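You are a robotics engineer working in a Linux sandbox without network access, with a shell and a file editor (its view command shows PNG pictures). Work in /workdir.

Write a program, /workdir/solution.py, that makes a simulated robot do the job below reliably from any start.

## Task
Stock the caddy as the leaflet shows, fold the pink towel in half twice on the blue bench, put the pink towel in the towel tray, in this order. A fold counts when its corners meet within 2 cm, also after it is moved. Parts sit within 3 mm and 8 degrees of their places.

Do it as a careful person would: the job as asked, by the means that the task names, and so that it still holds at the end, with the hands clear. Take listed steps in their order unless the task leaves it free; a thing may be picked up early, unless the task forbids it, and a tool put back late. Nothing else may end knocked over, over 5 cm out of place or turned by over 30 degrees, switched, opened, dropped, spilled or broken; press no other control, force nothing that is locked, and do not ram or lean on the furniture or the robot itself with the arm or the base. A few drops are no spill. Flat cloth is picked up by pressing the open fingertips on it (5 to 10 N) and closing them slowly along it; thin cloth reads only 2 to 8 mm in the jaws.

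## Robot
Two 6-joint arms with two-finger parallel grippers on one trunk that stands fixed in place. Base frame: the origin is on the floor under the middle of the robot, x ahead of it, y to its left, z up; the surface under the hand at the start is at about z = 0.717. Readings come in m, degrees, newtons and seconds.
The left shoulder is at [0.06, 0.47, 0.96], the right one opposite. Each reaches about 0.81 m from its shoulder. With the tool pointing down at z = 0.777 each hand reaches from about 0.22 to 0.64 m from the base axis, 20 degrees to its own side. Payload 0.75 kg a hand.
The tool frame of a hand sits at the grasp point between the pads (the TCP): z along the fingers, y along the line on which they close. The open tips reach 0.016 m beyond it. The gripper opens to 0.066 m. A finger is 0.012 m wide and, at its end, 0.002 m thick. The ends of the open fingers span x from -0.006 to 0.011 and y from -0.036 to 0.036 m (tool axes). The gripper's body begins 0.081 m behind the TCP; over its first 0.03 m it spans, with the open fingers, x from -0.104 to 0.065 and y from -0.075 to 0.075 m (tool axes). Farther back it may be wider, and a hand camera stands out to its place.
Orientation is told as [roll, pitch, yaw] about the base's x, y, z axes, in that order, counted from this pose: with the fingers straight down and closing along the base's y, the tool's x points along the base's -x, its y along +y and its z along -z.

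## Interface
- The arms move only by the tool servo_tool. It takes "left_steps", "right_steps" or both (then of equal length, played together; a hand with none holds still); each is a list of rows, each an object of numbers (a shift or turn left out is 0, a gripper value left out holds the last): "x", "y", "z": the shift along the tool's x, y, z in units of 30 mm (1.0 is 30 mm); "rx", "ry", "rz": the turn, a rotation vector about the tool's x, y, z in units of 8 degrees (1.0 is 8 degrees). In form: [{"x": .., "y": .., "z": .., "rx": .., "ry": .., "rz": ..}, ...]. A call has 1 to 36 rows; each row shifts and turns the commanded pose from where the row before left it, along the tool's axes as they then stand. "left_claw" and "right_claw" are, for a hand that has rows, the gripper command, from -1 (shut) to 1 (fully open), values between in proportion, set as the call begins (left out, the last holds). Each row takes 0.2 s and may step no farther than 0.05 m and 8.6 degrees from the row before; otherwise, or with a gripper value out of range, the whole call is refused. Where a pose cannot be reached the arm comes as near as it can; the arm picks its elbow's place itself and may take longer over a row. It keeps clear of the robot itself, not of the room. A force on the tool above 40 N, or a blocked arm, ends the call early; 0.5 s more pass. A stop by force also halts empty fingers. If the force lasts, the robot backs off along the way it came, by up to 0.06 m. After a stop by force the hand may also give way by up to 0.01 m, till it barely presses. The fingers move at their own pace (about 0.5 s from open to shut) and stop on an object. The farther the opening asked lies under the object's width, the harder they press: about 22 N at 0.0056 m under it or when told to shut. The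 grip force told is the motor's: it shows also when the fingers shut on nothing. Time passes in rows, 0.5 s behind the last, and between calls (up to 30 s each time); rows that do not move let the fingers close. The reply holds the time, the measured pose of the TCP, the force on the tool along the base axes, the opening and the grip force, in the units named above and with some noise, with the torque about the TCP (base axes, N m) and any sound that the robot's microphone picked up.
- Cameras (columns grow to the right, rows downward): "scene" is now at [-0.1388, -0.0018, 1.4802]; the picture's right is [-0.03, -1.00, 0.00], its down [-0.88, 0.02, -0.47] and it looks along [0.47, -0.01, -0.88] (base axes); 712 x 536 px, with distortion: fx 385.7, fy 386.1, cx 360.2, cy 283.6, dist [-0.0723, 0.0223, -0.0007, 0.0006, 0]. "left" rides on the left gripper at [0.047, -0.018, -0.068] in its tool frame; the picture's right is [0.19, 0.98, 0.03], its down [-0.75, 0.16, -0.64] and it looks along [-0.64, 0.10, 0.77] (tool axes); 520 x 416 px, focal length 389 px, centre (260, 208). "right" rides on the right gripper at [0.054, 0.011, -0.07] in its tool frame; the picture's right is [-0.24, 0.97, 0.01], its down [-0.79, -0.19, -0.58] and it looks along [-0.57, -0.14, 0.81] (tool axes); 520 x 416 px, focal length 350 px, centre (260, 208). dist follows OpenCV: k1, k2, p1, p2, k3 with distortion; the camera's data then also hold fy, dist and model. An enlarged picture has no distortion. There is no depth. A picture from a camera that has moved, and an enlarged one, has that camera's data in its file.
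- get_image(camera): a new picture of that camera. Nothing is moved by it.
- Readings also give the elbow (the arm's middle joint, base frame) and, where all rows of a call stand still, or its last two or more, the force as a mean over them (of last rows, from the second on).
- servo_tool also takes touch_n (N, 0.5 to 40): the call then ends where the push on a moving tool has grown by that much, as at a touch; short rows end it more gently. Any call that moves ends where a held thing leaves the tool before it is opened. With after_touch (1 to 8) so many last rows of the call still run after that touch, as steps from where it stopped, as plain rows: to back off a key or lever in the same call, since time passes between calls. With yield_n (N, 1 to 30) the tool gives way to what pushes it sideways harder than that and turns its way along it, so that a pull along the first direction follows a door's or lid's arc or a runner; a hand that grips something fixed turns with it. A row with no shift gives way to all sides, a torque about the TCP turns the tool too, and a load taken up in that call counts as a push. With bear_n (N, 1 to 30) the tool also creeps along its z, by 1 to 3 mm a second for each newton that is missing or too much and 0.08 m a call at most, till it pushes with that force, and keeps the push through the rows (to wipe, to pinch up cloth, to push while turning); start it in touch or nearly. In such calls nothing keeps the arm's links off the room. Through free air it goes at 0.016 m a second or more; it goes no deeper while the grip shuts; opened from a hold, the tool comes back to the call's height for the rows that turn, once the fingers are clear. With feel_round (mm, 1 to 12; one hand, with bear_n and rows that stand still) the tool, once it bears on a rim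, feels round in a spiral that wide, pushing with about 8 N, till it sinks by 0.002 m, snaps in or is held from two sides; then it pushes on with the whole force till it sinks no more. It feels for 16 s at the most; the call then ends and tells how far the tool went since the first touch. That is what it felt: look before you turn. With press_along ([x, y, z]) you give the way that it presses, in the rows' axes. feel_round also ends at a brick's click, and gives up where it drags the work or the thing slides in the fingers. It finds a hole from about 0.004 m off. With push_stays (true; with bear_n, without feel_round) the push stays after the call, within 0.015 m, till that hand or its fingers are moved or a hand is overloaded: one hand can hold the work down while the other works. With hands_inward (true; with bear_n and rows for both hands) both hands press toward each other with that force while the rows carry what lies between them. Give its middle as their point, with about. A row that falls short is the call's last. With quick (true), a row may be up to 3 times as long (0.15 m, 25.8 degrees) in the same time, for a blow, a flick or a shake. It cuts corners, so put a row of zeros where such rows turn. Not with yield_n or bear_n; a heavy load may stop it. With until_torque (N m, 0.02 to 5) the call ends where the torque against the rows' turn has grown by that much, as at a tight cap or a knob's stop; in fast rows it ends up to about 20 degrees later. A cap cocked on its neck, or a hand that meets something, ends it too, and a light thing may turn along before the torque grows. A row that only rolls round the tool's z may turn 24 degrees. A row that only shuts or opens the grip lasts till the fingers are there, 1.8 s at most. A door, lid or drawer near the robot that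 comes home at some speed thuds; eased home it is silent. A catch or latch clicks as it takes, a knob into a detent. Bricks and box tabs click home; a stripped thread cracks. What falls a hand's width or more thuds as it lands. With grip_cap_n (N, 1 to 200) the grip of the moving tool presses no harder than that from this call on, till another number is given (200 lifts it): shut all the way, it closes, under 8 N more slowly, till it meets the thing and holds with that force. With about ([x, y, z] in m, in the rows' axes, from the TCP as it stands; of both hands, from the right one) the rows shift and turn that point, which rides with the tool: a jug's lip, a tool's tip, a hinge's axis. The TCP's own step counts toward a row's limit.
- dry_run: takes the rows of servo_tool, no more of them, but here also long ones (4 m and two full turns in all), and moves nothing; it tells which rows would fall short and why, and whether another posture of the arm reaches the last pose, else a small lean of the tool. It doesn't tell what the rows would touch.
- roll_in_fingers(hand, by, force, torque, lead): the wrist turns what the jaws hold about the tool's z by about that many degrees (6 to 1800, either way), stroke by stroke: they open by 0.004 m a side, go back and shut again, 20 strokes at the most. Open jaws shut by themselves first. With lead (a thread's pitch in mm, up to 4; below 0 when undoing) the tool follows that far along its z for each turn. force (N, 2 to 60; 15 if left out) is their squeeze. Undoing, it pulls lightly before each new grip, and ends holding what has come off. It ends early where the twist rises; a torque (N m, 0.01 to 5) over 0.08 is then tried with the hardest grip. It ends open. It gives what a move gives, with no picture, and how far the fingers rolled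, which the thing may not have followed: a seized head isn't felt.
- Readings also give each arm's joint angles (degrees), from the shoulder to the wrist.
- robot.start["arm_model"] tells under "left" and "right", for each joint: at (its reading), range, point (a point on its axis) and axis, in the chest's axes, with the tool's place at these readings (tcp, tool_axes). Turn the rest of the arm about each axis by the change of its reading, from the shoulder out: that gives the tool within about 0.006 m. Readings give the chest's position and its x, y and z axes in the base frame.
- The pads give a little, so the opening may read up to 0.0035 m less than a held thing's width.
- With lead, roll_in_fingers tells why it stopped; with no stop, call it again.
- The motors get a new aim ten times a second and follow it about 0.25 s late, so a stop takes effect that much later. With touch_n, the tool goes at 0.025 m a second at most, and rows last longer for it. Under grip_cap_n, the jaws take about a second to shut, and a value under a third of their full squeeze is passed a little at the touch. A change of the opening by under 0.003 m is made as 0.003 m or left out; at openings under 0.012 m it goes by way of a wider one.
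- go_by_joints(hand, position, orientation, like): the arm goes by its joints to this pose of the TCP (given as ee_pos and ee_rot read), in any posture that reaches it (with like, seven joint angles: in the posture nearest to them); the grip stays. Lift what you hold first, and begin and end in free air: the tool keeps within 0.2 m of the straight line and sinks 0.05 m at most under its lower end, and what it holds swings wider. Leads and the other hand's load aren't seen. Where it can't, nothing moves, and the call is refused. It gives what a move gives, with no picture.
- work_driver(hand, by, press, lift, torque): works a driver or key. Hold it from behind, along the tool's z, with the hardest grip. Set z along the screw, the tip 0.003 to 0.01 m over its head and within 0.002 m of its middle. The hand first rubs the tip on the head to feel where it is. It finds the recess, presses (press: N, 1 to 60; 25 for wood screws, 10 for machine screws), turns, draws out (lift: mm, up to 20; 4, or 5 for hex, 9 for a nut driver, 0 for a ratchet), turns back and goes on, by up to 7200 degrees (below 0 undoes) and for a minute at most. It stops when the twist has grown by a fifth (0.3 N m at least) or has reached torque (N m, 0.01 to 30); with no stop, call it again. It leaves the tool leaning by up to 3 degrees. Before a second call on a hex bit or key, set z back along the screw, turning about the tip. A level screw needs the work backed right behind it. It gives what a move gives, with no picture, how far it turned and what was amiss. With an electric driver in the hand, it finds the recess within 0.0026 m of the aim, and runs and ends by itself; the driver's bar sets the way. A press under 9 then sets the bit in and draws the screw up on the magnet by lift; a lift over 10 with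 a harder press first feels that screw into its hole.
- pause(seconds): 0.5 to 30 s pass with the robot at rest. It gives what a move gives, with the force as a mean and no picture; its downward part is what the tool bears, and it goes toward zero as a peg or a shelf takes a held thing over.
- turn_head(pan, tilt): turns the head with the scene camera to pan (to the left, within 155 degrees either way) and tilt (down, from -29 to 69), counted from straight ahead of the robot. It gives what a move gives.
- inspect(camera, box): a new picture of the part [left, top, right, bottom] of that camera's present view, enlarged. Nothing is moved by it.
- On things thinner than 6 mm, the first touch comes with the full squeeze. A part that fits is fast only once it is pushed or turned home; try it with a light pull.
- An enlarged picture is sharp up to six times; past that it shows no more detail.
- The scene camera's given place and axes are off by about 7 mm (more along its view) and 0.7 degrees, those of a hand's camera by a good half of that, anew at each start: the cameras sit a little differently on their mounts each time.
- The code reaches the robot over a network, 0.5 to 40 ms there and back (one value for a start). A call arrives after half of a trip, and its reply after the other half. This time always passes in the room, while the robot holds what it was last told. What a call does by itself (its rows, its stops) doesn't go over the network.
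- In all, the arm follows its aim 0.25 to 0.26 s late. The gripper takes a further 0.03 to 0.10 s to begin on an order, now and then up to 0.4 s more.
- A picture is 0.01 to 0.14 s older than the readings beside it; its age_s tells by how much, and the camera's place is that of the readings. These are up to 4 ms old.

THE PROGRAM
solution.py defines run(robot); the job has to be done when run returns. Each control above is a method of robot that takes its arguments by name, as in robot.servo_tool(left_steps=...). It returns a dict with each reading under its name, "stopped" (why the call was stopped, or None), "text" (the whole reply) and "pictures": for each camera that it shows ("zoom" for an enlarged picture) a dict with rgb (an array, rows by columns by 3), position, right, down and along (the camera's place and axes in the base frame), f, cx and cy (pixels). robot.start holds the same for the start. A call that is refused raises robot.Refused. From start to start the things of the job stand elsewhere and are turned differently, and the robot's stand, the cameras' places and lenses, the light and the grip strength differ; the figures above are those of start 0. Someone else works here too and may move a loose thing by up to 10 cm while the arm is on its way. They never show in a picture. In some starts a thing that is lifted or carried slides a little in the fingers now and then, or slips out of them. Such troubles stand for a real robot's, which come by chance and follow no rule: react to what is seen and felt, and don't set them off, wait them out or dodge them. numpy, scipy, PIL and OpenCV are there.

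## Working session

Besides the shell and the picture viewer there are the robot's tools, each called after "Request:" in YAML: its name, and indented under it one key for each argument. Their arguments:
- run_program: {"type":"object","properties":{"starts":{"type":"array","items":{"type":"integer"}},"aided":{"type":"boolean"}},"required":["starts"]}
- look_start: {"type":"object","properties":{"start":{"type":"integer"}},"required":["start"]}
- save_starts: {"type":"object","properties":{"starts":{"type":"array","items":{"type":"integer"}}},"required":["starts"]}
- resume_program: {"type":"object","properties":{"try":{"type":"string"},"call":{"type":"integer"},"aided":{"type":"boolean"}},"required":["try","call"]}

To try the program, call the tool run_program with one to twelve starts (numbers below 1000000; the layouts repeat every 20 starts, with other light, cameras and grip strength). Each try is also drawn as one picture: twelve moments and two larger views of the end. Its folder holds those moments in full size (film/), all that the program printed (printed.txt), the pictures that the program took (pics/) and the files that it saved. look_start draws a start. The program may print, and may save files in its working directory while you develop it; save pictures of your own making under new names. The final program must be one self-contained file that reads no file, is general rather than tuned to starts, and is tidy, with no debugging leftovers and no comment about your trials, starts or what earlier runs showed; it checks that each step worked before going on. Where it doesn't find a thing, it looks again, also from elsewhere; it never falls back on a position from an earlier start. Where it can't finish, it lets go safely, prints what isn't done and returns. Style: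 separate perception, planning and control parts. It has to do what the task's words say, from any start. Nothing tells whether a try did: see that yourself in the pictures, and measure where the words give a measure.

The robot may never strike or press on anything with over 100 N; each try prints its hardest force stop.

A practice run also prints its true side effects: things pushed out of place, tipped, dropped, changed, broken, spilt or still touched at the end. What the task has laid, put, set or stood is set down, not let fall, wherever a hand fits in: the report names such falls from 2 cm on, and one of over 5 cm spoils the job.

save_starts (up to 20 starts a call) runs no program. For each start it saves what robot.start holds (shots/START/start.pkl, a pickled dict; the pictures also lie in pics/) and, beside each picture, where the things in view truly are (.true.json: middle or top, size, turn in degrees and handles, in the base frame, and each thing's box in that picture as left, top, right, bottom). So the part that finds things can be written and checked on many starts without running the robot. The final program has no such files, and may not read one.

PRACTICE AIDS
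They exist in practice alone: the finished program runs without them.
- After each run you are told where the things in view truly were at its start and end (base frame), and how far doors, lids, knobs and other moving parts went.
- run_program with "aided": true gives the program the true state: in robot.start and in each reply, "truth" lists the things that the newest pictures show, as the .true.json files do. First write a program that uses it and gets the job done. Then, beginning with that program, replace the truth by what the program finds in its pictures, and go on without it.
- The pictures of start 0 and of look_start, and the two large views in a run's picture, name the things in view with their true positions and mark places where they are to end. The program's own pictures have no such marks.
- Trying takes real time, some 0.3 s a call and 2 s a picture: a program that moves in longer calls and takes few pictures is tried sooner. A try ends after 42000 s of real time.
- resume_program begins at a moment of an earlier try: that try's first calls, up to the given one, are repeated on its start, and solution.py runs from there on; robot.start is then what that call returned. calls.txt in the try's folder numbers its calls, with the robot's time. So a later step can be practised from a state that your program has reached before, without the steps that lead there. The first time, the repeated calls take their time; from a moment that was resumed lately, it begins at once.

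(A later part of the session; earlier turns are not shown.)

```bash
cd /workdir && cat src/05_models.py src/20_view.py && cat build.sh devhook.py run_main.py mkfinal.py lib.py st.sh
```

```text
# ======================================================================
# Shapes of the gripper and of the things (metres; the caddy and its
# parts share one scale, which is measured at each start)
# ======================================================================

# The point midway between the fingertips' ends, in the tool frame.
TIP = np.array([0.0033, 0.0, 0.0163])
# Sections of a finger: distance behind its end, x from and to, y from and to beyond the opening.
FINGER_SECTIONS = ((0.0, -0.0016, 0.0083, 0.0, 0.0018),
                   (0.041, -0.0160, 0.0240, 0.004, 0.0200),
                   (0.058, -0.0230, 0.0330, 0.006, 0.0260),
                   (0.070, -0.0270, 0.0330, 0.007, 0.0270))
# Edges of a finger's outline as its camera sees it, with the finger on their one side.
FINGER_OUTLINE = (((0.0143, 0.0151, -0.0137), (0.0083, 0.00174, 0.0163)),
                  ((0.0083, -0.0001, 0.0163), (-0.0016, -0.0001, 0.0163)),
                  ((-0.0016, -0.0001, 0.0163), (-0.01213, 0.00284, -0.0137)))
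# The gripper's body: boxes in the tool frame, from corner to corner.
GRIPPER_BOXES = (((-0.040, -0.075, -0.111), (0.040, 0.075, -0.081)),
                 ((-0.104, -0.024, -0.150), (0.000, 0.024, -0.085)))
FULL_OPENING = 0.066
# How far the joints' readings and a camera's told mount may be off.
JOINT_SPREAD = np.radians([1.0, 0.5, 0.5, 4.0, 1.5, 3.0])
MOUNT_SPREAD = np.array([0.004, 0.004, 0.005, 0.007, 0.007, 0.007])

# Pixels by which a soft lens widens a line.
BLUR_ALLOWANCE = 1.2
# Hue and its tolerance, in degrees.
HUES = {"blue": (220, 22), "green": (142, 28), "red": (2, 13), "yellow": (51, 13),
        "orange": (27, 11), "purple": (264, 22)}
# The grey to which a camera's picture of the board is balanced.
BOARD_GREY = np.array([125.0, 128.0, 130.0])
BOARD_THICKNESS = 0.008
TOWEL_SIDE, CLOTH_THICKNESS = 0.31, 0.004
TRAY_FLOOR, TRAY_RIM = 0.004, 0.019

# The caddy's frame: the middle of its top, x from its front to its back, y to its left.
CADDY_SIZE = np.array([0.120, 0.230, 0.024])
# Rings round the holes: colour, x, y, radius.
RINGS = (("blue", 0.02381, 0.07878, 0.02806), ("green", 0.02742, 0.01459, 0.02306),
         ("red", 0.02994, -0.03959, 0.01756), ("yellow", 0.03037, -0.08676, 0.01405),
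         ("orange", -0.03505, 0.04113, 0.01557), ("orange", -0.03468, 0.00097, 0.01557),
         ("purple", -0.03229, -0.04218, 0.01907), ("purple", -0.03187, -0.08835, 0.01907))
RING_CENTRES = np.array([[x, y, 0.0] for _, x, y, _ in RINGS])
HOLES = (*(ring[:3] for ring in RINGS), ("white", -0.03845, 0.08526))
HOLE_DEPTH = 0.016
# The board reaches at least this far before the caddy's middle, and is as wide as the caddy.
BOARD_FRONT = 0.27


@dataclass(frozen=True)
class Kind:
    """A kind of part.

    Its profile runs from the foot up: height and radius in millimetres, and what the side
    shows below that height. The radius is laid round a core rectangle with these half sides.
    A mark (sand, lettering) tells two like ends apart: its heights and its tint."""
    name: str
    colour: str
    count: int
    grip_height: float
    profile: tuple
    core: tuple = (0, 0)
    bore: float = 0
    mark: tuple = ()

    @property
    def radius(self):
        return self.profile[2][1]


PAINT, LABEL, GLASS = 1, 0, 2
TUB = Kind("polish tub", "green", 1, 24, (
    (0, 18.5, PAINT), (1.3, 19.8, PAINT), (7.5, 20.2, PAINT), (25.3, 20.2, LABEL),
    (40.6, 19.8, PAINT), (42, 18.5, PAINT)))
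BEAKER = Kind("mouthwash beaker", "blue", 1, 53, (
    (0, 23.5, PAINT), (1.5, 25, PAINT), (72, 25, PAINT)), bore=23)
TUBE = Kind("microbrush tube", "yellow", 1, 46, (
    (0, 9.5, PAINT), (1.4, 11, PAINT), (19.4, 11.2, PAINT), (43.6, 11.2, LABEL),
    (62.5, 10.9, PAINT), (64, 9.5, PAINT)))
TIMER = Kind("brushing timer", "red", 1, 54, (
    (0, 13.5, PAINT), (1, 14.5, PAINT), (8.4, 14.5, PAINT), (35, 14.5, GLASS),
    (61.6, 14.5, LABEL), (68.2, 14.5, PAINT), (70, 13, PAINT)), mark=((14, 28), (0, 1, -1)))
BOTTLE = Kind("varnish bottle", "orange", 2, 30, (
    (0, 11, PAINT), (1.3, 12.2, PAINT), (9.7, 12.6, PAINT), (29, 12.6, LABEL), (41.1, 12.3, PAINT),
    (43, 11.2, PAINT), (43, 8.4, PAINT), (58.2, 8.4, PAINT), (60, 6.6, PAINT)))
FLOSS = Kind("floss dispenser", "white", 1, 29, (
    (0, 1, PAINT), (2, 2.5, PAINT), (44.3, 2.5, PAINT), (46, 1.2, PAINT)),
    core=(6.5, 17.5), mark=((28, 32), (-1, 1, 0)))
POT = Kind("mixing pot", "purple", 2, 23, (
    (0, 14.5, PAINT), (1.2, 16, PAINT), (36, 16, PAINT)), bore=14)
LEAFLET_STEPS = ((TUB, BEAKER), (TUBE, TIMER), (BOTTLE, FLOSS), (POT,))
KINDS = {kind.colour: kind for step in LEAFLET_STEPS for kind in step}

# Roughly the bench's height, as the task tells it; only a first guess for the search.
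TOLD_BENCH_HEIGHT = 0.717


# ======================================================================
# Perception: pictures
# ======================================================================

def told_camera(picture):
    axes = np.array([picture["right"], picture["down"], picture["along"]]).T
    return pose(picture["position"], Rotation.from_matrix(axes).as_matrix())


def sample(image, pixels):
    """Bilinear values of an image at a two-dimensional array of pixels; zero outside."""
    pixels = np.clip(pixels, -1e4, 1e4).astype(np.float32)
    return cv2.remap(image, pixels[..., 0], pixels[..., 1], cv2.INTER_LINEAR)


def to_hsv(rgb):
    return cv2.cvtColor(np.asarray(rgb, np.float32) / 255, cv2.COLOR_RGB2HSV)


def hue_match(hsv, hue, tolerance):
    return np.exp(-(wrap(hsv[..., 0] - hue, 360) / tolerance) ** 4)


def plane_grid(frame, half_x, half_y, cell):
    """Points of a level grid round a frame's origin; rows run along its x."""
    x, y = np.meshgrid(np.arange(-half_x, half_x + cell / 2, cell),
                       np.arange(-half_y, half_y + cell / 2, cell), indexing="ij")
    return apply(frame, np.stack([x, y, 0 * x], -1))


def peaks(score, spacing, least, count):
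    found = np.argwhere((score == ndimage.maximum_filter(score, spacing)) & (score > least))
    return [tuple(p) for p in found[np.argsort(-score[tuple(found.T)])[:count]]]


def summit(rows, columns):
    """Where, between its samples, each row has the peak that lies at the given column."""
    r, c = np.arange(len(rows)), np.clip(columns, 1, rows.shape[1] - 2)
    bend = np.minimum(rows[r, c - 1] - 2 * rows[r, c] + rows[r, c + 1], -1e-9)
    return c + np.clip(0.5 * (rows[r, c - 1] - rows[r, c + 1]) / bend, -1, 1)


def softened(misses, scale):
    """Residuals whose squares grow only slowly past the scale, so that outliers count little."""
    return np.sign(misses) * scale * np.sqrt(np.log1p((misses / scale) ** 2))


class View:
    """A picture of a hand's camera, placed by the present calibration of its arm."""

    def __init__(self, picture, body, joints, opening, balance):
        self.rgb = np.asarray(picture["rgb"], np.float32) * np.asarray(balance, np.float32)
        self.glare = cv2.GaussianBlur(np.asarray(picture["rgb"], np.float32), (0, 0), 1.0) > 246
        self.hsv = to_hsv(cv2.GaussianBlur(self.rgb, (0, 0), 0.7))
        self.focal = picture["f"]
        self.centre = np.array([picture["cx"], picture["cy"]]) - 0.5
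        self.body, self.opening = body, opening
        self.joints = body.chain.solve(told_camera(picture) @ inverse(body.told_mount), joints)
        self.place()

    def place(self):
        self.tool = self.body.tool(self.joints)
        self.camera = self.tool @ self.body.mount()
        self.clear = self._beside_fingers((-1, 1))

    def into_jaws(self):
        """The view for a thing between the fingers, to which the farther finger is only background."""
        view = copy(self)
        view.clear = self._beside_fingers(
            [side for side in (-1, 1) if side * self.body.mount()[1, 3] > self.opening / 2])
        return view

    def _beside_fingers(self, sides):
        """One where the picture shows the room, zero where it shows these of the own fingers."""
        covered = np.zeros(self.rgb.shape[:2], np.uint8)
        for side in sides:
            self.paint(covered, apply(self.tool, finger_corners(self.opening, side)))
        clear = 1 - cv2.dilate(covered, np.ones((7, 7), np.uint8)).astype(np.float32)
        clear[[0, -1]], clear[:, [0, -1]] = 0, 0
        return clear

    def project(self, points, camera=None):
        local = apply(inverse(self.camera if camera is None else camera), points)
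        return local[..., :2] / np.maximum(local[..., 2:], 1e-3) * self.focal + self.centre

    def on_level(self, pixels, height):
        """Where the rays of these pixels meet a level plane."""
        local = (np.asarray(pixels, float) - self.centre) / self.focal
        rays = np.concatenate([local, np.ones_like(local[..., :1])], -1) @ self.camera[:3, :3].T
        eye = self.camera[:3, 3]
        return eye + rays * (height - eye[2]) / np.minimum(rays[..., 2:], -1e-3)

    def paint(self, mask, points, value=1):
        """Fills the outline of a convex solid into a mask."""
        pixels = np.round(np.clip(self.project(points), -2e4, 2e4)).astype(np.int32)
        cv2.fillConvexPoly(mask, cv2.convexHull(pixels), value)

    def beside(self, things):
        """One where neither the fingers nor these things are in the way."""
        free = self.clear.copy()
        for thing in things:
            self.paint(free, thing.hull(), 0)
        return free

    def across(self, points, tangents, camera=None):
        """The pixels of points on an edge, and the edge's normals in the picture."""
        pixels = self.project(points, camera)
        along = unit(self.project(points + 1e-4 * tangents, camera) - pixels)
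        return pixels, along[:, ::-1] * [-1, 1]


#!/bin/bash
# usage: build.sh [extra experiment file]
cd /workdir; cat src/*.py $1 devhook.py > solution.py; python3 -m py_compile solution.py

# ---- development hooks (not part of the final program)
import pickle, time, traceback
np.set_printoptions(precision=4, suppress=True, linewidth=220, formatter={"float": lambda x: "%.3f" % x if abs(x) < 1 and _FINE[0] else "%.1f" % x})
_FINE = [False]
_OUT = []
_SPY = []
def note(*a):
    s = _SPY[0] if _SPY else None
    _OUT.append((f"[{len(s.calls)} {s.t:.0f}s] " if s else "") + " ".join("%.4g" % x if isinstance(x, (float, np.floating)) else str(x) for x in a).replace("\n", " "))
class Spy:
    def __init__(self, robot):
        self.r = robot; self.start = robot.start; self.Refused = robot.Refused; self.calls = []; self.t = 0; self.truth = robot.start.get("truth")
    def __getattr__(self, name):
        def call(**k):
            r = getattr(self.r, name)(**k)
            self.calls.append((name, k, r)); self.t = r.get("t", self.t); self.truth = r.get("truth") or self.truth
            if r.get("stopped") or "out of reach" in r["text"] or "sound" in r["text"]:
                note("!!", r.get("stopped"), {a: r[a] for a in r if "reach" in a or "sound" in a})
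            return r
        return call
def true(name):
    return [t for t in (_SPY[0].truth or []) if t["name"] == name] if _SPY else []
_run = run
def run(robot):
    spy = Spy(robot); _SPY[:] = [spy]; del _OUT[:]; t0 = time.time(); c0 = time.process_time()
    try:
        _run(spy)
    except Exception:
        note("EXC", traceback.format_exc().splitlines()[-1], [(f.name, f.line[:40]) for f in traceback.extract_tb(__import__("sys").exc_info()[2])[:1:-1]]); print(traceback.format_exc()[-60:])
    note("wall", time.time() - t0, "cpu", time.process_time() - c0)
    open("out.txt", "w").write("\n".join(_OUT) + "\n")
    pickle.dump(dict(start=spy.start, calls=spy.calls, keep=KEEP), open("log.pkl", "wb"))
KEEP = {}
def tc():
    t=true('pink towel')
    if t: KEEP['tc']=np.array(t[0]['own_corners'])+KEEP.get('off',0)
    return KEEP.get('tc',np.zeros((4,3))).copy()
def mm(x): return np.round(np.nan_to_num(np.asarray(x))*1e3).astype(int).tolist()
def gap4(X):
    c=tc();d=(c[[0,1,2]]-c[3])@np.array([X,np.cross(UP,X),UP]).T
    return 'x',mm(d[:,0]),'y',mm(d[:,1]),'xy',mm(max(np.linalg.norm((a-b)[:2]) for a in c for b in c)),'3d',mm(max(np.linalg.norm(a-b) for a in c for b in c))


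def run(robot):
    rig = Rig(robot)
    job = stocking = Stocking(rig.left)
    try:
        rig.right.move(parking_pose(rig.right.body))
        stocking.run()
        job = Folding(rig, stocking.caddy.board_height - BOARD_THICKNESS, stocking.parts())
        job.run()
    except Failure as failure:
        print(f"Stopped because {failure}: {job.undone()}.")
    with suppress(Failure):
        rig.move({arm: [parking_pose(arm.body)] for arm in (rig.left, rig.right)}, opening=FULL_OPENING)
"""Builds the final solution.py: the sources without the development lines."""
import glob,re,ast,builtins
parts=[]
for f in sorted(glob.glob('src/*.py'))+['run_main.py']:
    parts.append('\n'.join(l.rstrip() for l in open(f) if not re.match(r'\s*(note\(|KEEP)',l)).strip('\n'))
s=re.sub(r'\n{4,}','\n\n\n','\n\n\n'.join(parts))+'\n'
assert not re.search(r'\b(note|KEEP|_SPY|tc|mm|gap4|truth|open)\b[(\[.]',s.replace('sinks as a leaning hand opens',''))
open('solution.py','w').write(s);open('tmp/final.py','w').write(s)
t=ast.parse(s);loads={n.id for n in ast.walk(t) if isinstance(n,ast.Name) and isinstance(n.ctx,ast.Load)};attrs={n.attr for n in ast.walk(t) if isinstance(n,ast.Attribute) and isinstance(n.ctx,ast.Load)}
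defs={n.name for n in ast.walk(t) if isinstance(n,(ast.FunctionDef,ast.ClassDef))}|{(a.asname or a.name) for n in ast.walk(t) if isinstance(n,(ast.Import,ast.ImportFrom)) for a in n.names}
stores={n.id for n in ast.walk(t) if isinstance(n,ast.Name) and isinstance(n.ctx,ast.Store)}|{n.arg for n in ast.walk(t) if isinstance(n,ast.arg)}|{n.name for n in ast.walk(t) if isinstance(n,ast.ExceptHandler)}
print('unused',sorted(x for x in (defs|stores)-loads-attrs-{'_','run',None}));print('undefined',loads-defs-stores-set(dir(builtins)))
for f in ast.walk(t):
    if isinstance(f,ast.FunctionDef):
        L={n.id for n in ast.walk(f) if isinstance(n,ast.Name) and isinstance(n.ctx,ast.Load)};S={n.id for n in ast.walk(f) if isinstance(n,ast.Name) and isinstance(n.ctx,ast.Store)}|{a.arg for a in f.args.args}
        if S-L-{'_','self'}: print('unused in',f.name,S-L-{'_','self'})
print(s.count('\n'),'lines; long:',[i+1 for i,l in enumerate(s.split('\n')) if len(l)>115])
import glob
def note(*a): print(*a)
def true(n): return []
KEEP={};_SPY=[]
for _f in sorted(glob.glob('/workdir/src/*.py')): exec(compile(open(_f).read(),_f,'exec'))
from dev import start,truth,rmat,mont,pickle,json
class FakeRobot:
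    def __init__(s,st): s.start=st
def bgr(v): return np.clip(v.rgb,0,255).astype(np.uint8)[:,:,::-1].copy()
def load(d,balance=True):
    """rig, list of views (with .call, .truth, .side) of a logged run"""
    L=pickle.load(open(d+'/log.pkl','rb'));rig=Rig(FakeRobot(L['start']));K=L['keep'];V=[]
    for a in(rig.left,rig.right):
        if a.side in K: a.body.errors=K[a.side]
        if balance and a.side+'_balance' in K: a.balance=K[a.side+'_balance']
    for i,(name,k,r) in enumerate(L['calls']):
        if 'left_ee_pos' in r: rig.state=r
        if name in('get_image','inspect') and k['camera']!='scene':
            v=getattr(rig,k['camera']).view_of(list(r['pictures'].values())[0]);v.call=i+1;v.truth=r.get('truth');v.side=k['camera'];V.append(v)
    return rig,V,(Caddy(*K['caddy']) if 'caddy' in K else None),L
def truth_map(caddy,tr):
    """transform from true base frame to the arm's calibrated frame, by the caddy"""
    t=[t for t in tr if t['name']=='hygiene caddy'][0]
    yaw=bearing(caddy.frame[:3,0]);ty=yaw+wrap(np.radians(t['turn'] if 'turn' in t else t['yaw'])-yaw,np.pi/2)
    F=pose([t['centre'][0],t['centre'][1],t['centre'][2]+t['size'][2]/2],turn(UP*ty))
    return caddy.frame@inverse(F)
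def replay(L,side='left'):
    """(call number, call, reply, commanded joints, read joints) for each servo call"""
    rig=Rig(FakeRobot(L['start']));arm=getattr(rig,side);C=arm.reading();out=[]
    for i,(name,k,r) in enumerate(L['calls']):
        if name!='servo_tool' or side+'_steps' not in k: continue
        for w in k[side+'_steps']: C=C@twist(np.r_[np.array([w[a] for a in 'xyz'])*.03,np.radians([w['r'+a]*8 for a in 'xyz'])])
        rig.state=r;q=arm.joints();out.append((i+1,k,r,arm.body.chain.solve(C,q),q))
        if r['stopped'] or 'out of reach' in r['text']: C=arm.reading()
    return out
def show_fit(part,v,others=(),size=400,span=.001,margin=.25):
    px=v.project(part.hull());c=(px.max(0)+px.min(0))/2;w=(px.max(0)-px.min(0)).max()*(1+margin);k=size/w
    A=np.array([[k,0,size/2-k*c[0]],[0,k,size/2-k*c[1]]]);im=cv2.warpAffine(bgr(v),A,(size,size),flags=cv2.INTER_CUBIC)
    f=lambda p:tuple(np.round(A@[*p,1]).astype(int).tolist())
    for p in v.project(apply(part.frame,expected_edges(part,v)[0])): cv2.circle(im,f(p),1,(255,255,0),-1)
    for p in trace_part(part,v,others,span)[1]: cv2.circle(im,f(p),1,(255,0,255),-1)
    return im
#!/bin/bash
for d in runs/$1_start*; do echo "== $d $(tail -1 $d/out.txt)"; grep -E "FAIL|EXC|BOARD|ways|!!" $d/out.txt | grep -v "BOARD 0 9 \[\]" | cut -c1-${2:-220} | head -${3:-14}; done
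```

```bash
cd /workdir && cat src/32_plan_towel.py src/52_folding.py
```

```text
# ======================================================================
# Planning: the folds and the way into the tray
# ======================================================================

@dataclass(frozen=True)
class Pinch:
    """How an edge of the towel is pinched up: the opening, how far inside the edge the hand stands,
    the pressed layers' height, the press in newtons, and the least gap that tells a whole hold."""
    opening: float
    inset: float
    height: float
    press: float
    least_gap: float

    @property
    def flap(self):
        """The length of cloth that is gathered between the fingers."""
        return self.inset + self.opening / 2


CORNER_PINCH = Pinch(0.050, 0.018, 0.004, 7.0, 0.002)
END_PINCH = Pinch(0.050, 0.025, 0.005, 9.0, 0.0054)
SPINE_PINCH = Pinch(0.066, 0.020, 0.009, 8.0, 0.0068)
# From this gap on, the two layers' ends are doubled over in the jaws; under it they stand up.
DOUBLED_GAP = 0.008
# How far from the towel's side its corners are pinched.
CORNER_MARGIN = 0.014
# The first fold lays the upper layer this far to the left: as the inner layer of the second fold
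# it has the shorter way round, and would else stand out at the other end.
LAYER_LEAD = {"left": 0.018, "right": 0.009}
# That turns the lower layer a little, so that its far corners come to lie this much farther ahead.
CORNER_DRIFT = {"left": 0.003, "right": -0.0055}
# The second fold's upper half creeps this far ahead as it is let go and drawn into the tray.
END_CREEP = 0.003
# The ways of the folds: how far the fingertips are short of their end, how far above the bench,
# and the hand's turn. The first fold's crease is stiff, and buckles in the second unless it leads.
FIRST_FOLD_WAY = ((0.115, 0.129), (0.055, 0.074), (0.0, 0.018))
SECOND_FOLD_WAY = ((0.105, 0.13, -0.5), (0.06, 0.082, -0.6), (0.013, 0.047, -0.35), (0.002, 0.034), (0.0, 0.028))
# The turn by which the finger that stands beyond a thick edge is brought down to the bench.
EDGE_ROLL = 0.07
# The gap between towel and tray that the fingers want, and the least at which they can begin.
ROOM_WANTED, LEAST_ROOM = 0.02, 0.008
# A tray that is in the way is nudged aside by so little that it still stands in its place.
MOST_NUDGE, MOST_NUDGE_TURN = 0.035, np.radians(21)
# The rim draws the upper layers back; fingers that point the way of the drag make up for that.
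DRAG_ROLL = 0.7


def layers_of(cloth):
    """In how many layers the towel lies, told by its outline; None if it lies in no plain shape."""
    for layers, size in ((1, (1, 1)), (2, (0.5, 1)), (4, (0.5, 0.5))):
        if np.abs(cloth.size - TOWEL_SIDE * np.array(size)).max() < 0.045 and cloth.fullness > 0.72:
            return layers
    return None


def tilted(T, rotation_vector):
    """The hand's pose, turned about its fingertips."""
    tips = apply(T, TIP)
    return pose(tips, turn(rotation_vector)) @ pose(-tips) @ T


def reaching(body, T, level=False, most=45):
    """The pose, its fingers leaning out as little as the arm needs to reach it.

    If the tips are to stay level, they lean only about their closing line."""
    axis = np.cross(heading(bearing(T[:3, 3] - body.chain.shoulder)), UP)
    if level:
        axis = T[:3, 1] * np.sign(T[:3, 1] @ axis)
    for spare, lean in product((0.05, 0.035, 0.02), np.radians(np.arange(0, most + 1, 3))):
        if body.reaches(tilted(T, axis * lean), spare):
            return tilted(T, axis * lean)
    raise Failure("a place is out of reach")


def rolled(body, T):
    """The pose, its fingers pointing to its right as far as a drag wants and the arm allows."""
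    for roll, lean in product(np.linspace(DRAG_ROLL, 0.0, 8), (0.0, 0.08, 0.16)):
        hand = tilted(tilted(T, roll * T[:3, 0]), -lean * T[:3, 1])
        if body.reaches(hand, 0.04):
            return hand
    return reaching(body, T)


def fold_way(body, end, yaw, way, stations):
    """Hand poses that bring the fingertips, station by station, to the end of a fold that goes this way."""
    def hand(short, above, turned=0.0):
        return reaching(body, tips_at(end - short * way + UP * above, yaw + turned))

    return [hand(*station) for station in stations]


def opened(T, opening):
    """The pose, lifted so that neither fingertip sinks as a leaning hand opens so far."""
    return shifted(T, UP * abs(T[2, 1]) * opening / 2)


def right_side(cloth, as_far_as):
    """Points along the open towel's right side, from its near end to this share of its length."""
    return apply(cloth.frame, [[(share - 0.5) * TOWEL_SIDE, -cloth.size[1] / 2, 0]
                               for share in np.linspace(-0.05, as_far_as, 30)])


def room_beside(cloth, tray):
    """The gap between the tray and the open towel's near half, where the fingers have to work."""
    return tray.distance_to(right_side(cloth, 0.53)).min()


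def nudge_clear_of(cloth, tray):
    """The least motion of the tray that makes room beside the towel, as far as the tray may be moved."""
    side = right_side(cloth, 1.0)

    def motion(shift, angle):
        return pose(tray.middle - shift * cloth.left, turn(UP * angle)) @ pose(-tray.middle)

    def merit(how):
        room = tray.distance_to(apply(inverse(motion(*how)), side)).min()
        return min(room, ROOM_WANTED + 0.01) - 0.3 * how[0] - 0.02 * abs(how[1])

    return motion(*max(product(np.linspace(0, MOST_NUDGE, 8), np.linspace(-1, 1, 15) * MOST_NUDGE_TURN),
                       key=merit))


def way_into_tray(body, spine, bundle, tray, floor):
    """Hand poses that draw the folded towel by its spine over the rim, to lie square in the tray."""
    straight = bearing(tray.middle - bundle.middle) + np.pi / 2
    yaw = straight + wrap(tray.yaw - straight, np.pi / 2)
    way = heading(yaw - np.pi / 2)
    end = at_height(tray.middle, floor) + 0.039 * way + 0.003 * heading(yaw)
    stations = ((spine + UP * 0.052, bundle.yaw), (spine + 0.02 * way + UP * 0.058, bundle.yaw),
                (end - 0.08 * way + UP * 0.052, yaw), (end - 0.02 * way + UP * 0.042, yaw),
                (end + UP * 0.028, yaw))
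    return [rolled(body, tips_at(point, turned)) for point, turned in stations]

# Looks at the open towel: the target beside its middle, then distance, yaw, lean and roll.
LEFT_TOWEL_LOOKS = ((0, 0, 0.42, -75, 10, 0), (-0.1, 0.1, 0.30, -10, -20, 0),
                    (0.15, 0.15, 0.30, -30, 15, 0), (-0.1, -0.1, 0.35, -60, 15, 0))
RIGHT_TOWEL_LOOKS = ((0, 0, 0.40, 10, -15, 0), (-0.1, -0.15, 0.28, -30, -20, 0),
                     (-0.15, -0.05, 0.28, 70, -10, 0), (0.15, -0.15, 0.26, 30, 20, 0),
                     (0.1, 0.1, 0.42, 45, 20, -15), (-0.15, 0.15, 0.30, 70, 20, 0),
                     (0, 0, 0.36, 100, 5, 15), (-0.05, -0.1, 0.33, 35, -30, -10))
FULL_GRIP = 200
MOST_TOWEL_SETBACKS = 6


class Folding:
    """Folds the towel, first away from the robot with both hands, then to the left with the right
    hand, which also draws it into the tray."""

    def __init__(self, rig, bench, parts):
        self.rig, self.left, self.right = rig, rig.left, rig.right
        self.bench, self.parts = bench, parts
        self.cloth = self.tray = None
        self.nudged = False

    def run(self):
        self.measure()
        setbacks = 0
        while step := self.next_step():
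            try:
                step()
                if self.next_step() == step:
                    raise Failure("the towel did not follow the hand")
            except Failure as failure:
                note("FAIL", failure)
                self.let_go()
                setbacks += 1
                if setbacks > MOST_TOWEL_SETBACKS:
                    raise
                self.find_cloth(2)
                self.find_tray()

    def next_step(self):
        """What is to be done with the towel as it was last seen; None if it lies folded in the tray."""
        layers = layers_of(self.cloth)
        if layers is None:
            raise Failure("the towel lies crumpled")
        if layers == 4 and self.tray.distance_to(self.cloth.points).max() < 0.008:
            return None
        if layers == 1 and not self.nudged and room_beside(self.cloth, self.tray) < LEAST_ROOM:
            return self.make_room
        return {1: self.fold_away, 2: self.fold_left, 4: self.put_in_tray}[layers]

    def undone(self):
        folded = self.cloth is not None and layers_of(self.cloth) == 4
        return "the towel is not " + ("" if folded else "folded and not ") + "in the tray"

    def let_go(self):
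        """Lays down what the hands still hold, and takes them out of the way."""
        low = {arm: [shifted(arm.where(), UP * min(self.bench + 0.03 - apply(arm.where(), TIP)[2], 0.0))]
               for arm in (self.left, self.right) if arm.opening() < 0.06}
        if low:
            self.rig.move(low, 0.06)
            self.rig.grip(low, 0.04, rest=3)
            self.rig.move({arm: [shifted(T, UP * 0.1)] for arm, [T] in low.items()}, 0.07, opening=FULL_OPENING)
        self.left.move(parking_pose(self.left.body))

    def look_at(self, arm, target, *how):
        view = look_at(arm, target, *how, self.bench + 0.13)
        view.clear = view.beside(self.parts)
        return view

    def survey(self, arm, likeness, near, above):
        """The whole outline of the towel or the tray, from as many looks as that takes."""
        target, views, outline = at_height(near, self.bench + above), [], None
        elsewhere = target + 0.16 * circle(5)
        for count in range(7):
            outward = np.degrees(bearing(target - arm.body.chain.shoulder))
            views.append(self.look_at(arm, target, 0.36, outward + (-35, 30, 0)[count % 3], -22, 0))
            outline = Chart(views, target[2]).outline(likeness)
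            if outline is None:
                target = elsewhere[count % 5]
            elif len(outline.unseen) > 10:
                target = outline.unseen[len(outline.unseen) // 2]
            elif count:
                break
            else:
                target = outline.middle
        if outline is None:
            raise Failure("the towel or its tray was not found")
        note("survey", len(views), mm(outline.middle), mm(outline.size), np.degrees(outline.yaw), outline.fullness)
        return outline

    def find_cloth(self, layers):
        self.cloth = self.survey(self.right, pinkness, self.cloth.middle, 0.003 * layers)

    def find_tray(self):
        near = self.tray.middle if self.tray else self.cloth.middle - 0.32 * self.cloth.left
        self.tray = self.survey(self.right, tealness, near, TRAY_RIM)

    def measure(self):
        """Finds the towel with the left arm, and calibrates the right arm on its corners."""
        left, right, level = self.left, self.right, self.bench + 0.003
        between_arms = (left.body.chain.shoulder + right.body.chain.shoulder) / 2 + [0.4, 0.05, 0]
        for aside in (0.0, 0.025, -0.025):
            cloth = self.survey(left, pinkness, between_arms, 0.003)
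            theirs = [self.look_at(left, apply(cloth.frame, [x, y + aside, 0]), *how)
                      for x, y, *how in LEFT_TOWEL_LOOKS]
            left.move(parking_pose(left.body))
            colours = bench_colour(theirs[0]), bench_colour(self.look_at(right, cloth.middle, 0.4, 40, -5, 0))
            if all(colour is not None for colour in colours):
                right.balance = right.balance * colours[0] / colours[1]
            views = [self.look_at(right, apply(cloth.frame, [x, y + aside, 0]), *how)
                     for x, y, *how in RIGHT_TOWEL_LOOKS]
            if calibrate_on_towel(right.body, views, theirs, cloth):
                self.cloth = Chart(views, level).outline(pinkness)
                KEEP.update(left=left.body.errors, right=right.body.errors, right_balance=right.balance, bench=self.bench)
                return self.find_tray()
        raise Failure("the towel could not be measured")

    def make_room(self):
        """Takes the tray by its right wall and slides it a little away from the towel."""
        arm, tray = self.right, self.tray
        wall = at_height(tray.middle, self.bench + 0.010) - (tray.size[1] / 2 - 0.004) * tray.left
        hand = reaching(arm.body, tips_at(wall, tray.yaw))
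        aside = nudge_clear_of(self.cloth, tray) @ hand
        arm.move(shifted(hand, UP * 0.08), opening=0.04)
        if not arm.lower(hand, (0.03, 0.012, 0.0)):
            raise Failure("the fingers met the tray's rim")
        arm.grip(0.0, rest=5, grip_cap_n=FULL_GRIP)
        note("wall gap", arm.opening(), mm(aside[:3, 3] - hand[:3, 3]), np.degrees(yaw_of(aside) - yaw_of(hand)), mm(room_beside(self.cloth, tray)))
        if arm.opening() < 0.001:
            raise Failure("the tray is not in the hand")
        self.nudged = True
        arm.move(*(between(hand, aside, share) for share in np.linspace(0.1, 1, 10)), speed=0.03, free=False)
        arm.grip(0.04, rest=3)
        arm.move(shifted(aside, UP * 0.08), speed=0.08)
        arm.grip(FULL_OPENING)
        self.find_tray()
        self.find_cloth(1)
        note("room gap", mm(room_beside(self.cloth, self.tray)))

    def check_hold(self, arms, pinch):
        if any(arm.opening() < pinch.least_gap for arm in arms):
            raise Failure("the towel is not in the hand")

    def pinch(self, hands, pinch, inward=np.zeros(3)):
        """Presses the open fingertips on the cloth at these poses, and shuts them slowly along it."""
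        def lifted(height):
            return {arm: [shifted(hand, UP * height)] for arm, hand in hands.items()}

        for height, speed in ((0.05, 0.12), (0.02, 0.06), (0.007, 0.03)):
            self.rig.move(lifted(height), speed, opening=pinch.opening, grip_cap_n=FULL_GRIP)
        self.rig.move(lifted(0.0), 0.03, rest=2, pushes=dict.fromkeys(hands, pinch.press))
        for _ in range(2):
            lacking = {arm: np.clip(pinch.press - arm.read("force")[2], 0.0, 4.0) for arm in hands}
            note("press", [(arm.read("force")[2], mm(apply(arm.where(), TIP) - apply(hands[arm], TIP))) for arm in hands])
            if max(lacking.values()) < 1.0:
                break
            self.rig.play({arm: [arm.harder(lacking[arm])] * 3 for arm in hands}, None)
        step = pinch.opening / 16 * inward
        for share in (0.75, 0.5, 0.25, 0.0):
            self.rig.play({arm: [shifted(arm.command, n * step * (share > 0)) for n in (1, 2)] for arm in hands},
                          share * pinch.opening)
        note("closed", [(arm.read("force")[2], mm(apply(arm.where(), TIP) - apply(hands[arm], TIP))) for arm in hands])
        hands = {arm: shifted(hand, 6 * step) for arm, hand in hands.items()}
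        self.rig.move(lifted(0.015), 0.03, rest=2, opening=0.0)
        note("gap", [arm.opening() for arm in hands])
        self.check_hold(hands, pinch)

    def carry(self, stops, pinch, speed=0.06, rest=1):
        """Takes the held cloth through the stops, one at a time."""
        for poses in zip(*stops.values()):
            for _ in range(2):
                whole = self.rig.move({arm: [T] for arm, T in zip(stops, poses)}, speed, rest)
                self.check_hold(stops, pinch)
                if whole:
                    break

    def edge_in(self, view, layers, expected, way, band=0.012):
        """Where a view shows the towel's edge that faces this way near this point, or None."""
        expected = at_height(expected, self.bench + CLOTH_THICKNESS * layers)
        outline = Chart([view], expected[2]).outline(pinkness, expected)
        edge = outline.edge(expected, way, band) if outline else None
        return at_height(edge, self.bench) if outline and outline.shows(edge) else None

    def confirm_edge(self, view, layers, expected, way, band=0.012):
        edge = self.edge_in(view, layers, expected, way, band)
        if edge is None or flat_distance(edge, expected) > 0.018:
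            raise Failure("the towel is not where it was")
        return edge

    def far_corner_offset(self, arm, expected, outward):
        """How far ahead of this point, and to its left, the corner lies that trails on the bench.

        The second is None where the hanging cloth hides it."""
        view, ahead = arm.look(), self.cloth.ahead
        edges = [(self.edge_in(view, 1, expected - along * outward, ahead), along)
                 for along in (0.025, 0.05, 0.075, 0.1)]
        beyond = np.median([0.0] + [(edge - expected) @ ahead - 0.07 * along
                                    for edge, along in edges if edge is not None])
        side = self.edge_in(view, 1, expected + (beyond - 0.012) * ahead, outward, 0.006)
        if side is None or abs((side - expected) @ outward) > 0.025:
            return beyond, None
        return beyond, (side - expected) @ self.cloth.left + 0.001

    def fold_away(self):
        cloth, pinch = self.cloth, CORNER_PINCH
        ahead, sides = cloth.ahead, {self.left: 1, self.right: -1}
        yaws = {arm: cloth.yaw - side * np.pi / 2 for arm, side in sides.items()}
        corners = dict(zip(sides, cloth.corners))
        over = {arm: corners[arm] + 0.015 * ahead + 0.05 * side * cloth.left for arm, side in sides.items()}
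        self.rig.move({arm: [tips_at(over[arm] + UP * 0.13, yaws[arm])] for arm in sides},
                      rest=4, opening=FULL_OPENING)
        points = {}
        for arm, side in sides.items():
            view, outward = arm.look(), side * cloth.left
            front = self.confirm_edge(view, 1, corners[arm] - 0.025 * outward, -ahead)
            corner = self.confirm_edge(view, 1, front + 0.025 * (ahead + outward), outward) - 0.025 * ahead
            note("corner", mm(corner - corners[arm]), mm(corner - tc()[(1 - side) // 2]))
            points[arm] = corner + pinch.inset * ahead - CORNER_MARGIN * outward
        hands = {arm: tips_at(points[arm] + UP * pinch.height, yaws[arm]) for arm in sides}
        self.pinch(hands, pinch)
        aside = np.clip(ROOM_WANTED - room_beside(cloth, self.tray), 0.0, 0.03) * cloth.left
        lifts = aside + 0.05 * ahead + UP * 0.1, aside + 0.02 * ahead + UP * 0.21
        self.carry({arm: [shifted(hands[arm], lift) for lift in lifts] for arm in sides}, pinch, 0.08, 3)
        expected = {arm: points[arm] + aside + 0.121 * ahead + side * CORNER_MARGIN * cloth.left
                    for arm, side in sides.items()}
        offsets = {arm: self.far_corner_offset(arm, expected[arm], side * cloth.left)
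                   for arm, side in sides.items()}
        seen = [left for _, left in offsets.values() if left is not None] or [-0.003]
        ends = {}
        for arm, side in sides.items():
            beyond, left = offsets[arm]
            corner = expected[arm] + beyond * ahead + (seen[0] if left is None else left) * cloth.left
            note("far", mm(beyond), left, mm((corner - tc()[(5 + side) // 2]) @ cloth.frame[:3, :3]))
            ends[arm] = (corner + (CORNER_DRIFT[arm.side] - pinch.flap) * ahead
                         + (LAYER_LEAD[arm.side] - side * CORNER_MARGIN) * cloth.left)

        def way(*stations):
            return {arm: fold_way(arm.body, ends[arm], yaws[arm], ahead, stations) for arm in sides}

        self.carry(way(*FIRST_FOLD_WAY), pinch)
        self.rig.move(way(FIRST_FOLD_WAY[-1]), rest=4, opening=0.04)
        self.rig.move(way((0.0, 0.13)), 0.07, opening=FULL_OPENING)
        note("FOLD1", mm((tc()[[0, 1]] - tc()[[3, 2]]) @ cloth.frame[:3, :3]))
        self.left.move(parking_pose(self.left.body))
        self.find_cloth(2)

    def pinch_right_edge(self, pinch, layers):
        """Pinches the middle of the cloth's right edge; the point on the bench where that was."""
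        arm, cloth = self.right, self.cloth
        expected = at_height(cloth.edge(cloth.middle + 0.003 * cloth.ahead, -cloth.left), self.bench)
        arm.move(reaching(arm.body, tips_at(expected - 0.06 * cloth.ahead + UP * 0.11, cloth.yaw)),
                 rest=4, opening=FULL_OPENING)
        edge = self.confirm_edge(arm.look(), layers, expected, -cloth.left, 0.03)
        note("edge", mm((edge - expected) @ cloth.left), mm((edge - tc()[2]) @ cloth.frame[:3, :3]))
        point = edge + pinch.inset * cloth.left
        hand = tilted(tips_at(point + UP * pinch.height, cloth.yaw), EDGE_ROLL * cloth.ahead)
        gathered = 0.4 * pinch.opening * cloth.left
        hand = shifted(reaching(arm.body, shifted(hand, gathered), level=True), -gathered)
        self.pinch({arm: hand}, pinch, cloth.left)
        return point

    def trailing_corner(self, expected):
        """Where the left camera sees the far corner of the lifted strip's left end."""
        ahead, left = self.cloth.ahead, self.cloth.left
        for how in ((0.4, -70, 8, 0), (0.36, -55, 15, 0), (0.44, -85, 8, 0)):
            view = self.look_at(self.left, expected - 0.075 * ahead, *how)
            end = self.edge_in(view, 2, expected - 0.045 * ahead, left, 0.03)
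            side = None if end is None else self.edge_in(view, 2, end - 0.02 * left + 0.045 * ahead, ahead)
            if side is not None:
                return side + 0.02 * left
        return expected

    def fold_left(self):
        arm, cloth, pinch = self.right, self.cloth, END_PINCH
        point = self.pinch_right_edge(pinch, 2)
        self.carry({arm: fold_way(arm.body, point, cloth.yaw, cloth.left, ((-0.04, 0.105), (0.0, 0.185)))},
                   pinch, 0.08, 3)
        far = self.trailing_corner(point + 0.145 * cloth.left + 0.075 * cloth.ahead)
        note("end", mm((far - tc()[[0, 3]]) @ cloth.left), mm((far - tc()[[0, 3]]) @ cloth.ahead), mm((tc()[3] - point) @ cloth.frame[:3, :3]))
        margin = (cloth.edge(point, cloth.ahead) - point) @ cloth.ahead
        flap = pinch.flap + (-0.002 if arm.opening() > DOUBLED_GAP else 0.0045)
        end = far - (margin + END_CREEP) * cloth.ahead - flap * cloth.left

        def way(*stations):
            return fold_way(arm.body, end, cloth.yaw, cloth.left, stations)

        self.carry({arm: way(*SECOND_FOLD_WAY)}, pinch)
        # The finger behind the gathered end stays in its place, so that the end can only fall forward.
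        half, whole, *away = way((-0.0145, 0.028), (-0.029, 0.028), (-0.06, 0.036), (-0.07, 0.12))
        for hand, opening in ((half, 0.037), (whole, FULL_OPENING)):
            arm.move(opened(hand, opening), speed=0.04, rest=0, opening=opening)
        arm.move(*(opened(hand, FULL_OPENING) for hand in away), speed=0.05)
        note("FOLD2", gap4(cloth.ahead))
        self.left.move(parking_pose(self.left.body))
        self.find_cloth(4)

    def put_in_tray(self):
        arm, pinch = self.right, SPINE_PINCH
        self.find_tray()
        point = self.pinch_right_edge(pinch, 3)
        stops = way_into_tray(arm.body, point, self.cloth, self.tray, self.bench + TRAY_FLOOR)
        self.carry({arm: stops}, pinch, 0.05)
        arm.grip(0.05, rest=4)
        arm.move(reaching(arm.body, shifted(stops[-1], UP * 0.1)), speed=0.06, opening=FULL_OPENING)
        note("LAID", gap4(heading(yaw_of(stops[-1]))))
        self.cloth = self.survey(arm, pinkness, self.tray.middle, 0.016)
        note("in tray", mm(apply(inverse(pose(self.tray.middle, turn(UP * yaw_of(stops[-1])))), self.cloth.middle)), mm(self.tray.distance_to(self.cloth.points).max()))
```

```bash
cd /workdir && ls runs | tail -70 | tr '\n' ' '; echo; ls runs/057_start113 runs/057_start113/pics | head -40; sed -n 30,48p runs/057_start113/calls.txt | cut -c1-400
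```

```text
044_start39 045_start19 045_start2 045_start29 045_start39 045_start9 046_start2 047_start2 048_start2 049_start2 050_start2 051_start2 052_start2 053_start40 053_start42 053_start43 053_start44 053_start45 053_start47 053_start48 053_start49 053_start56 053_start59 054_start100 054_start101 054_start102 054_start103 054_start104 054_start105 054_start106 054_start107 054_start108 054_start109 055_start60 055_start61 055_start63 055_start64 055_start66 055_start70 055_start71 055_start72 055_start73 055_start74 055_start75 055_start77 056_start62 056_start65 056_start67 056_start68 056_start76 056_start78 056_start80 056_start81 056_start83 056_start84 056_start91 056_start97 057_start110 057_start111 057_start112 057_start113 057_start114 057_start115 057_start116 057_start117 057_start118 057_start119 058_start113 059_start113 060_start113 
runs/057_start113:
calls.txt
film
film.png
pics
printed.txt
solution.py

runs/057_start113/pics:
000_left.json
000_left.png
000_right.json
000_right.png
000_scene.json
000_scene.png
002_left.json
002_left.png
005_left.json
005_left.png
007_left.json
007_left.png
010_left.json
010_left.png
012_left.json
012_left.png
014_left.json
014_left.png
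017_left.json
017_left.png
020_left.json
020_left.png
022_left.json
022_left.png
025_left.json
025_left.png
027_left.json
027_left.png
029_left.json
029_left.png
032_left.json
30 59.9 s servo_tool
31 60.8 s servo_tool
32 62.1 s servo_tool
33 63.1 s servo_tool
34 65.0 s servo_tool
35 66.1 s servo_tool
36 69.0 s servo_tool
37 71.2 s servo_tool
38 72.7 s servo_tool
39 72.8 s get_image
40 75.3 s servo_tool
41 75.3 s get_image
42 77.7 s servo_tool
43 79.0 s servo_tool
44 80.4 s servo_tool
45 81.8 s servo_tool
46 81.8 s get_image
47 84.3 s servo_tool
48 85.5 s servo_tool
```

```bash
cd /workdir && grep -l "in hand" runs/*/out.txt | wc -l; grep -h "in hand" runs/*/out.txt | awk '{print $5}' | sort -n | uniq -c | head -12; grep "in hand 0.3 " runs/*/out.txt | cut -c1-200 | head -30; grep -H "FAIL" runs/*/out.txt | grep -v towel | cut -c1-160 | tail -50
```

```text
41
      5 0.3
      1 0.31
      1 0.33
      2 0.34
      2 0.35
      1 0.38
      1 0.42
      3 0.48
      1 0.51
      1 0.52
      1 0.53
      1 0.54
runs/037_start5/out.txt:[142 198s] in hand 0.3 heart [0.0 0.0 0.0] foot [0.0 0.0 0.0] tilt [0.2 0.1]
runs/042_start29/out.txt:[162 224s] in hand 0.3 heart [0.0 0.0 0.0] foot [0.0 0.0 0.0] tilt [0.0 -0.5]
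runs/042_start29/out.txt:[164 227s] in hand 0.3 heart [0.0 0.0 0.0] foot [0.0 0.0 0.0] tilt [0.1 -0.2]
runs/042_start29/out.txt:[172 237s] in hand 0.3 heart [0.0 0.0 0.0] foot [0.0 0.0 0.0] tilt [0.6 0.4]
runs/042_start29/out.txt:[175 240s] in hand 0.3 heart [-4.7 -0.2 13.6] foot [2.7 0.4 10.7] tilt [4.5 9.8]
runs/011_start18/out.txt:[253 308s] FAIL the mixing pot is not where it was
runs/011_start18/out.txt:[265 323s] FAIL the mixing pot is not where it was
runs/011_start18/out.txt:[277 338s] FAIL the mixing pot is not where it was
runs/012_start1/out.txt:[174 216s] FAIL a part was not found
runs/012_start1/out.txt:[185 231s] FAIL a part was not found
runs/012_start1/out.txt:[196 245s] FAIL a part was not found
runs/012_start1/out.txt:[207 260s] FAIL a part was not found
runs/012_start18/out.txt:[216 267s] FAIL the mixing pot is not in the hand
runs/012_start18/out.txt:[252 311s] FAIL a part was not found
runs/012_start18/out.txt:[263 324s] FAIL a part was not found
runs/012_start18/out.txt:[274 337s] FAIL a part was not found
runs/012_start2/out.txt:[176 213s] FAIL a part was not found
runs/012_start4/out.txt:[80 106s] FAIL the mouthwash beaker is not in the hand
runs/012_start4/out.txt:[207 256s] FAIL the varnish bottle is not in the hand
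runs/012_start4/out.txt:[228 282s] FAIL the varnish bottle is not in the hand
runs/012_start4/out.txt:[264 325s] FAIL a part was not found
runs/012_start4/out.txt:[275 338s] FAIL a part was not found
runs/012_start5/out.txt:[129 132s] FAIL the polish tub does not go into its hole
runs/012_start5/out.txt:[165 178s] FAIL a part was not found
runs/012_start5/out.txt:[176 192s] FAIL a part was not found
runs/012_start5/out.txt:[187 207s] FAIL a part was not found
runs/012_start7/out.txt:[239 300s] FAIL the mixing pot is not in the hand
runs/012_start7/out.txt:[250 314s] FAIL a part was not found
runs/012_start7/out.txt:[261 327s] FAIL a part was not found
runs/012_start7/out.txt:[272 340s] FAIL a part was not found
runs/035_start13/out.txt:[60 90s] FAIL the brushing timer is not in the hand
runs/035_start5/out.txt:[41 68s] FAIL the microbrush tube is not where it was
runs/037_start18/out.txt:[89 129s] FAIL the microbrush tube is not in the hand
runs/037_start5/out.txt:[158 222s] FAIL the varnish bottle is not in the hand
runs/041_start3/out.txt:[77 308s] FAIL the fingers cannot get at the brushing timer
runs/041_start3/out.txt:[104 418s] FAIL the fingers cannot get at the brushing timer
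runs/041_start3/out.txt:[131 520s] FAIL the fingers cannot get at the brushing timer
runs/041_start3/out.txt:[158 627s] FAIL the fingers cannot get at the brushing timer
runs/041_start3/out.txt:[185 734s] FAIL the fingers cannot get at the brushing timer
runs/041_start3/out.txt:[212 835s] FAIL the fingers cannot get at the brushing timer
runs/041_start3/out.txt:[239 939s] FAIL the fingers cannot get at the brushing timer
runs/041_start3/out.txt:[266 1048s] FAIL the fingers cannot get at the brushing timer
runs/041_start3/out.txt:[293 1150s] FAIL the fingers cannot get at the brushing timer
runs/041_start3/out.txt:[320 1256s] FAIL the fingers cannot get at the brushing timer
runs/041_start3/out.txt:[347 1365s] FAIL the fingers cannot get at the brushing timer
runs/041_start3/out.txt:[374 1470s] FAIL the fingers cannot get at the brushing timer
runs/041_start3/out.txt:[401 1571s] FAIL the fingers cannot get at the brushing timer
runs/041_start3/out.txt:[428 1680s] FAIL the fingers cannot get at the brushing timer
runs/041_start3/out.txt:[455 1782s] FAIL the fingers cannot get at the brushing timer
runs/041_start3/out.txt:[482 1890s] FAIL the fingers cannot get at the brushing timer
runs/041_start3/out.txt:[509 1997s] FAIL the fingers cannot get at the brushing timer
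runs/041_start3/out.txt:[536 2102s] FAIL the fingers cannot get at the brushing timer
runs/041_start3/out.txt:[555 2164s] FAIL the fingers cannot get at the brushing timer
runs/042_start20/out.txt:[52 84s] FAIL the mouthwash beaker is not where it was
runs/042_start29/out.txt:[181 248s] FAIL the varnish bottle does not sit in its hole
```

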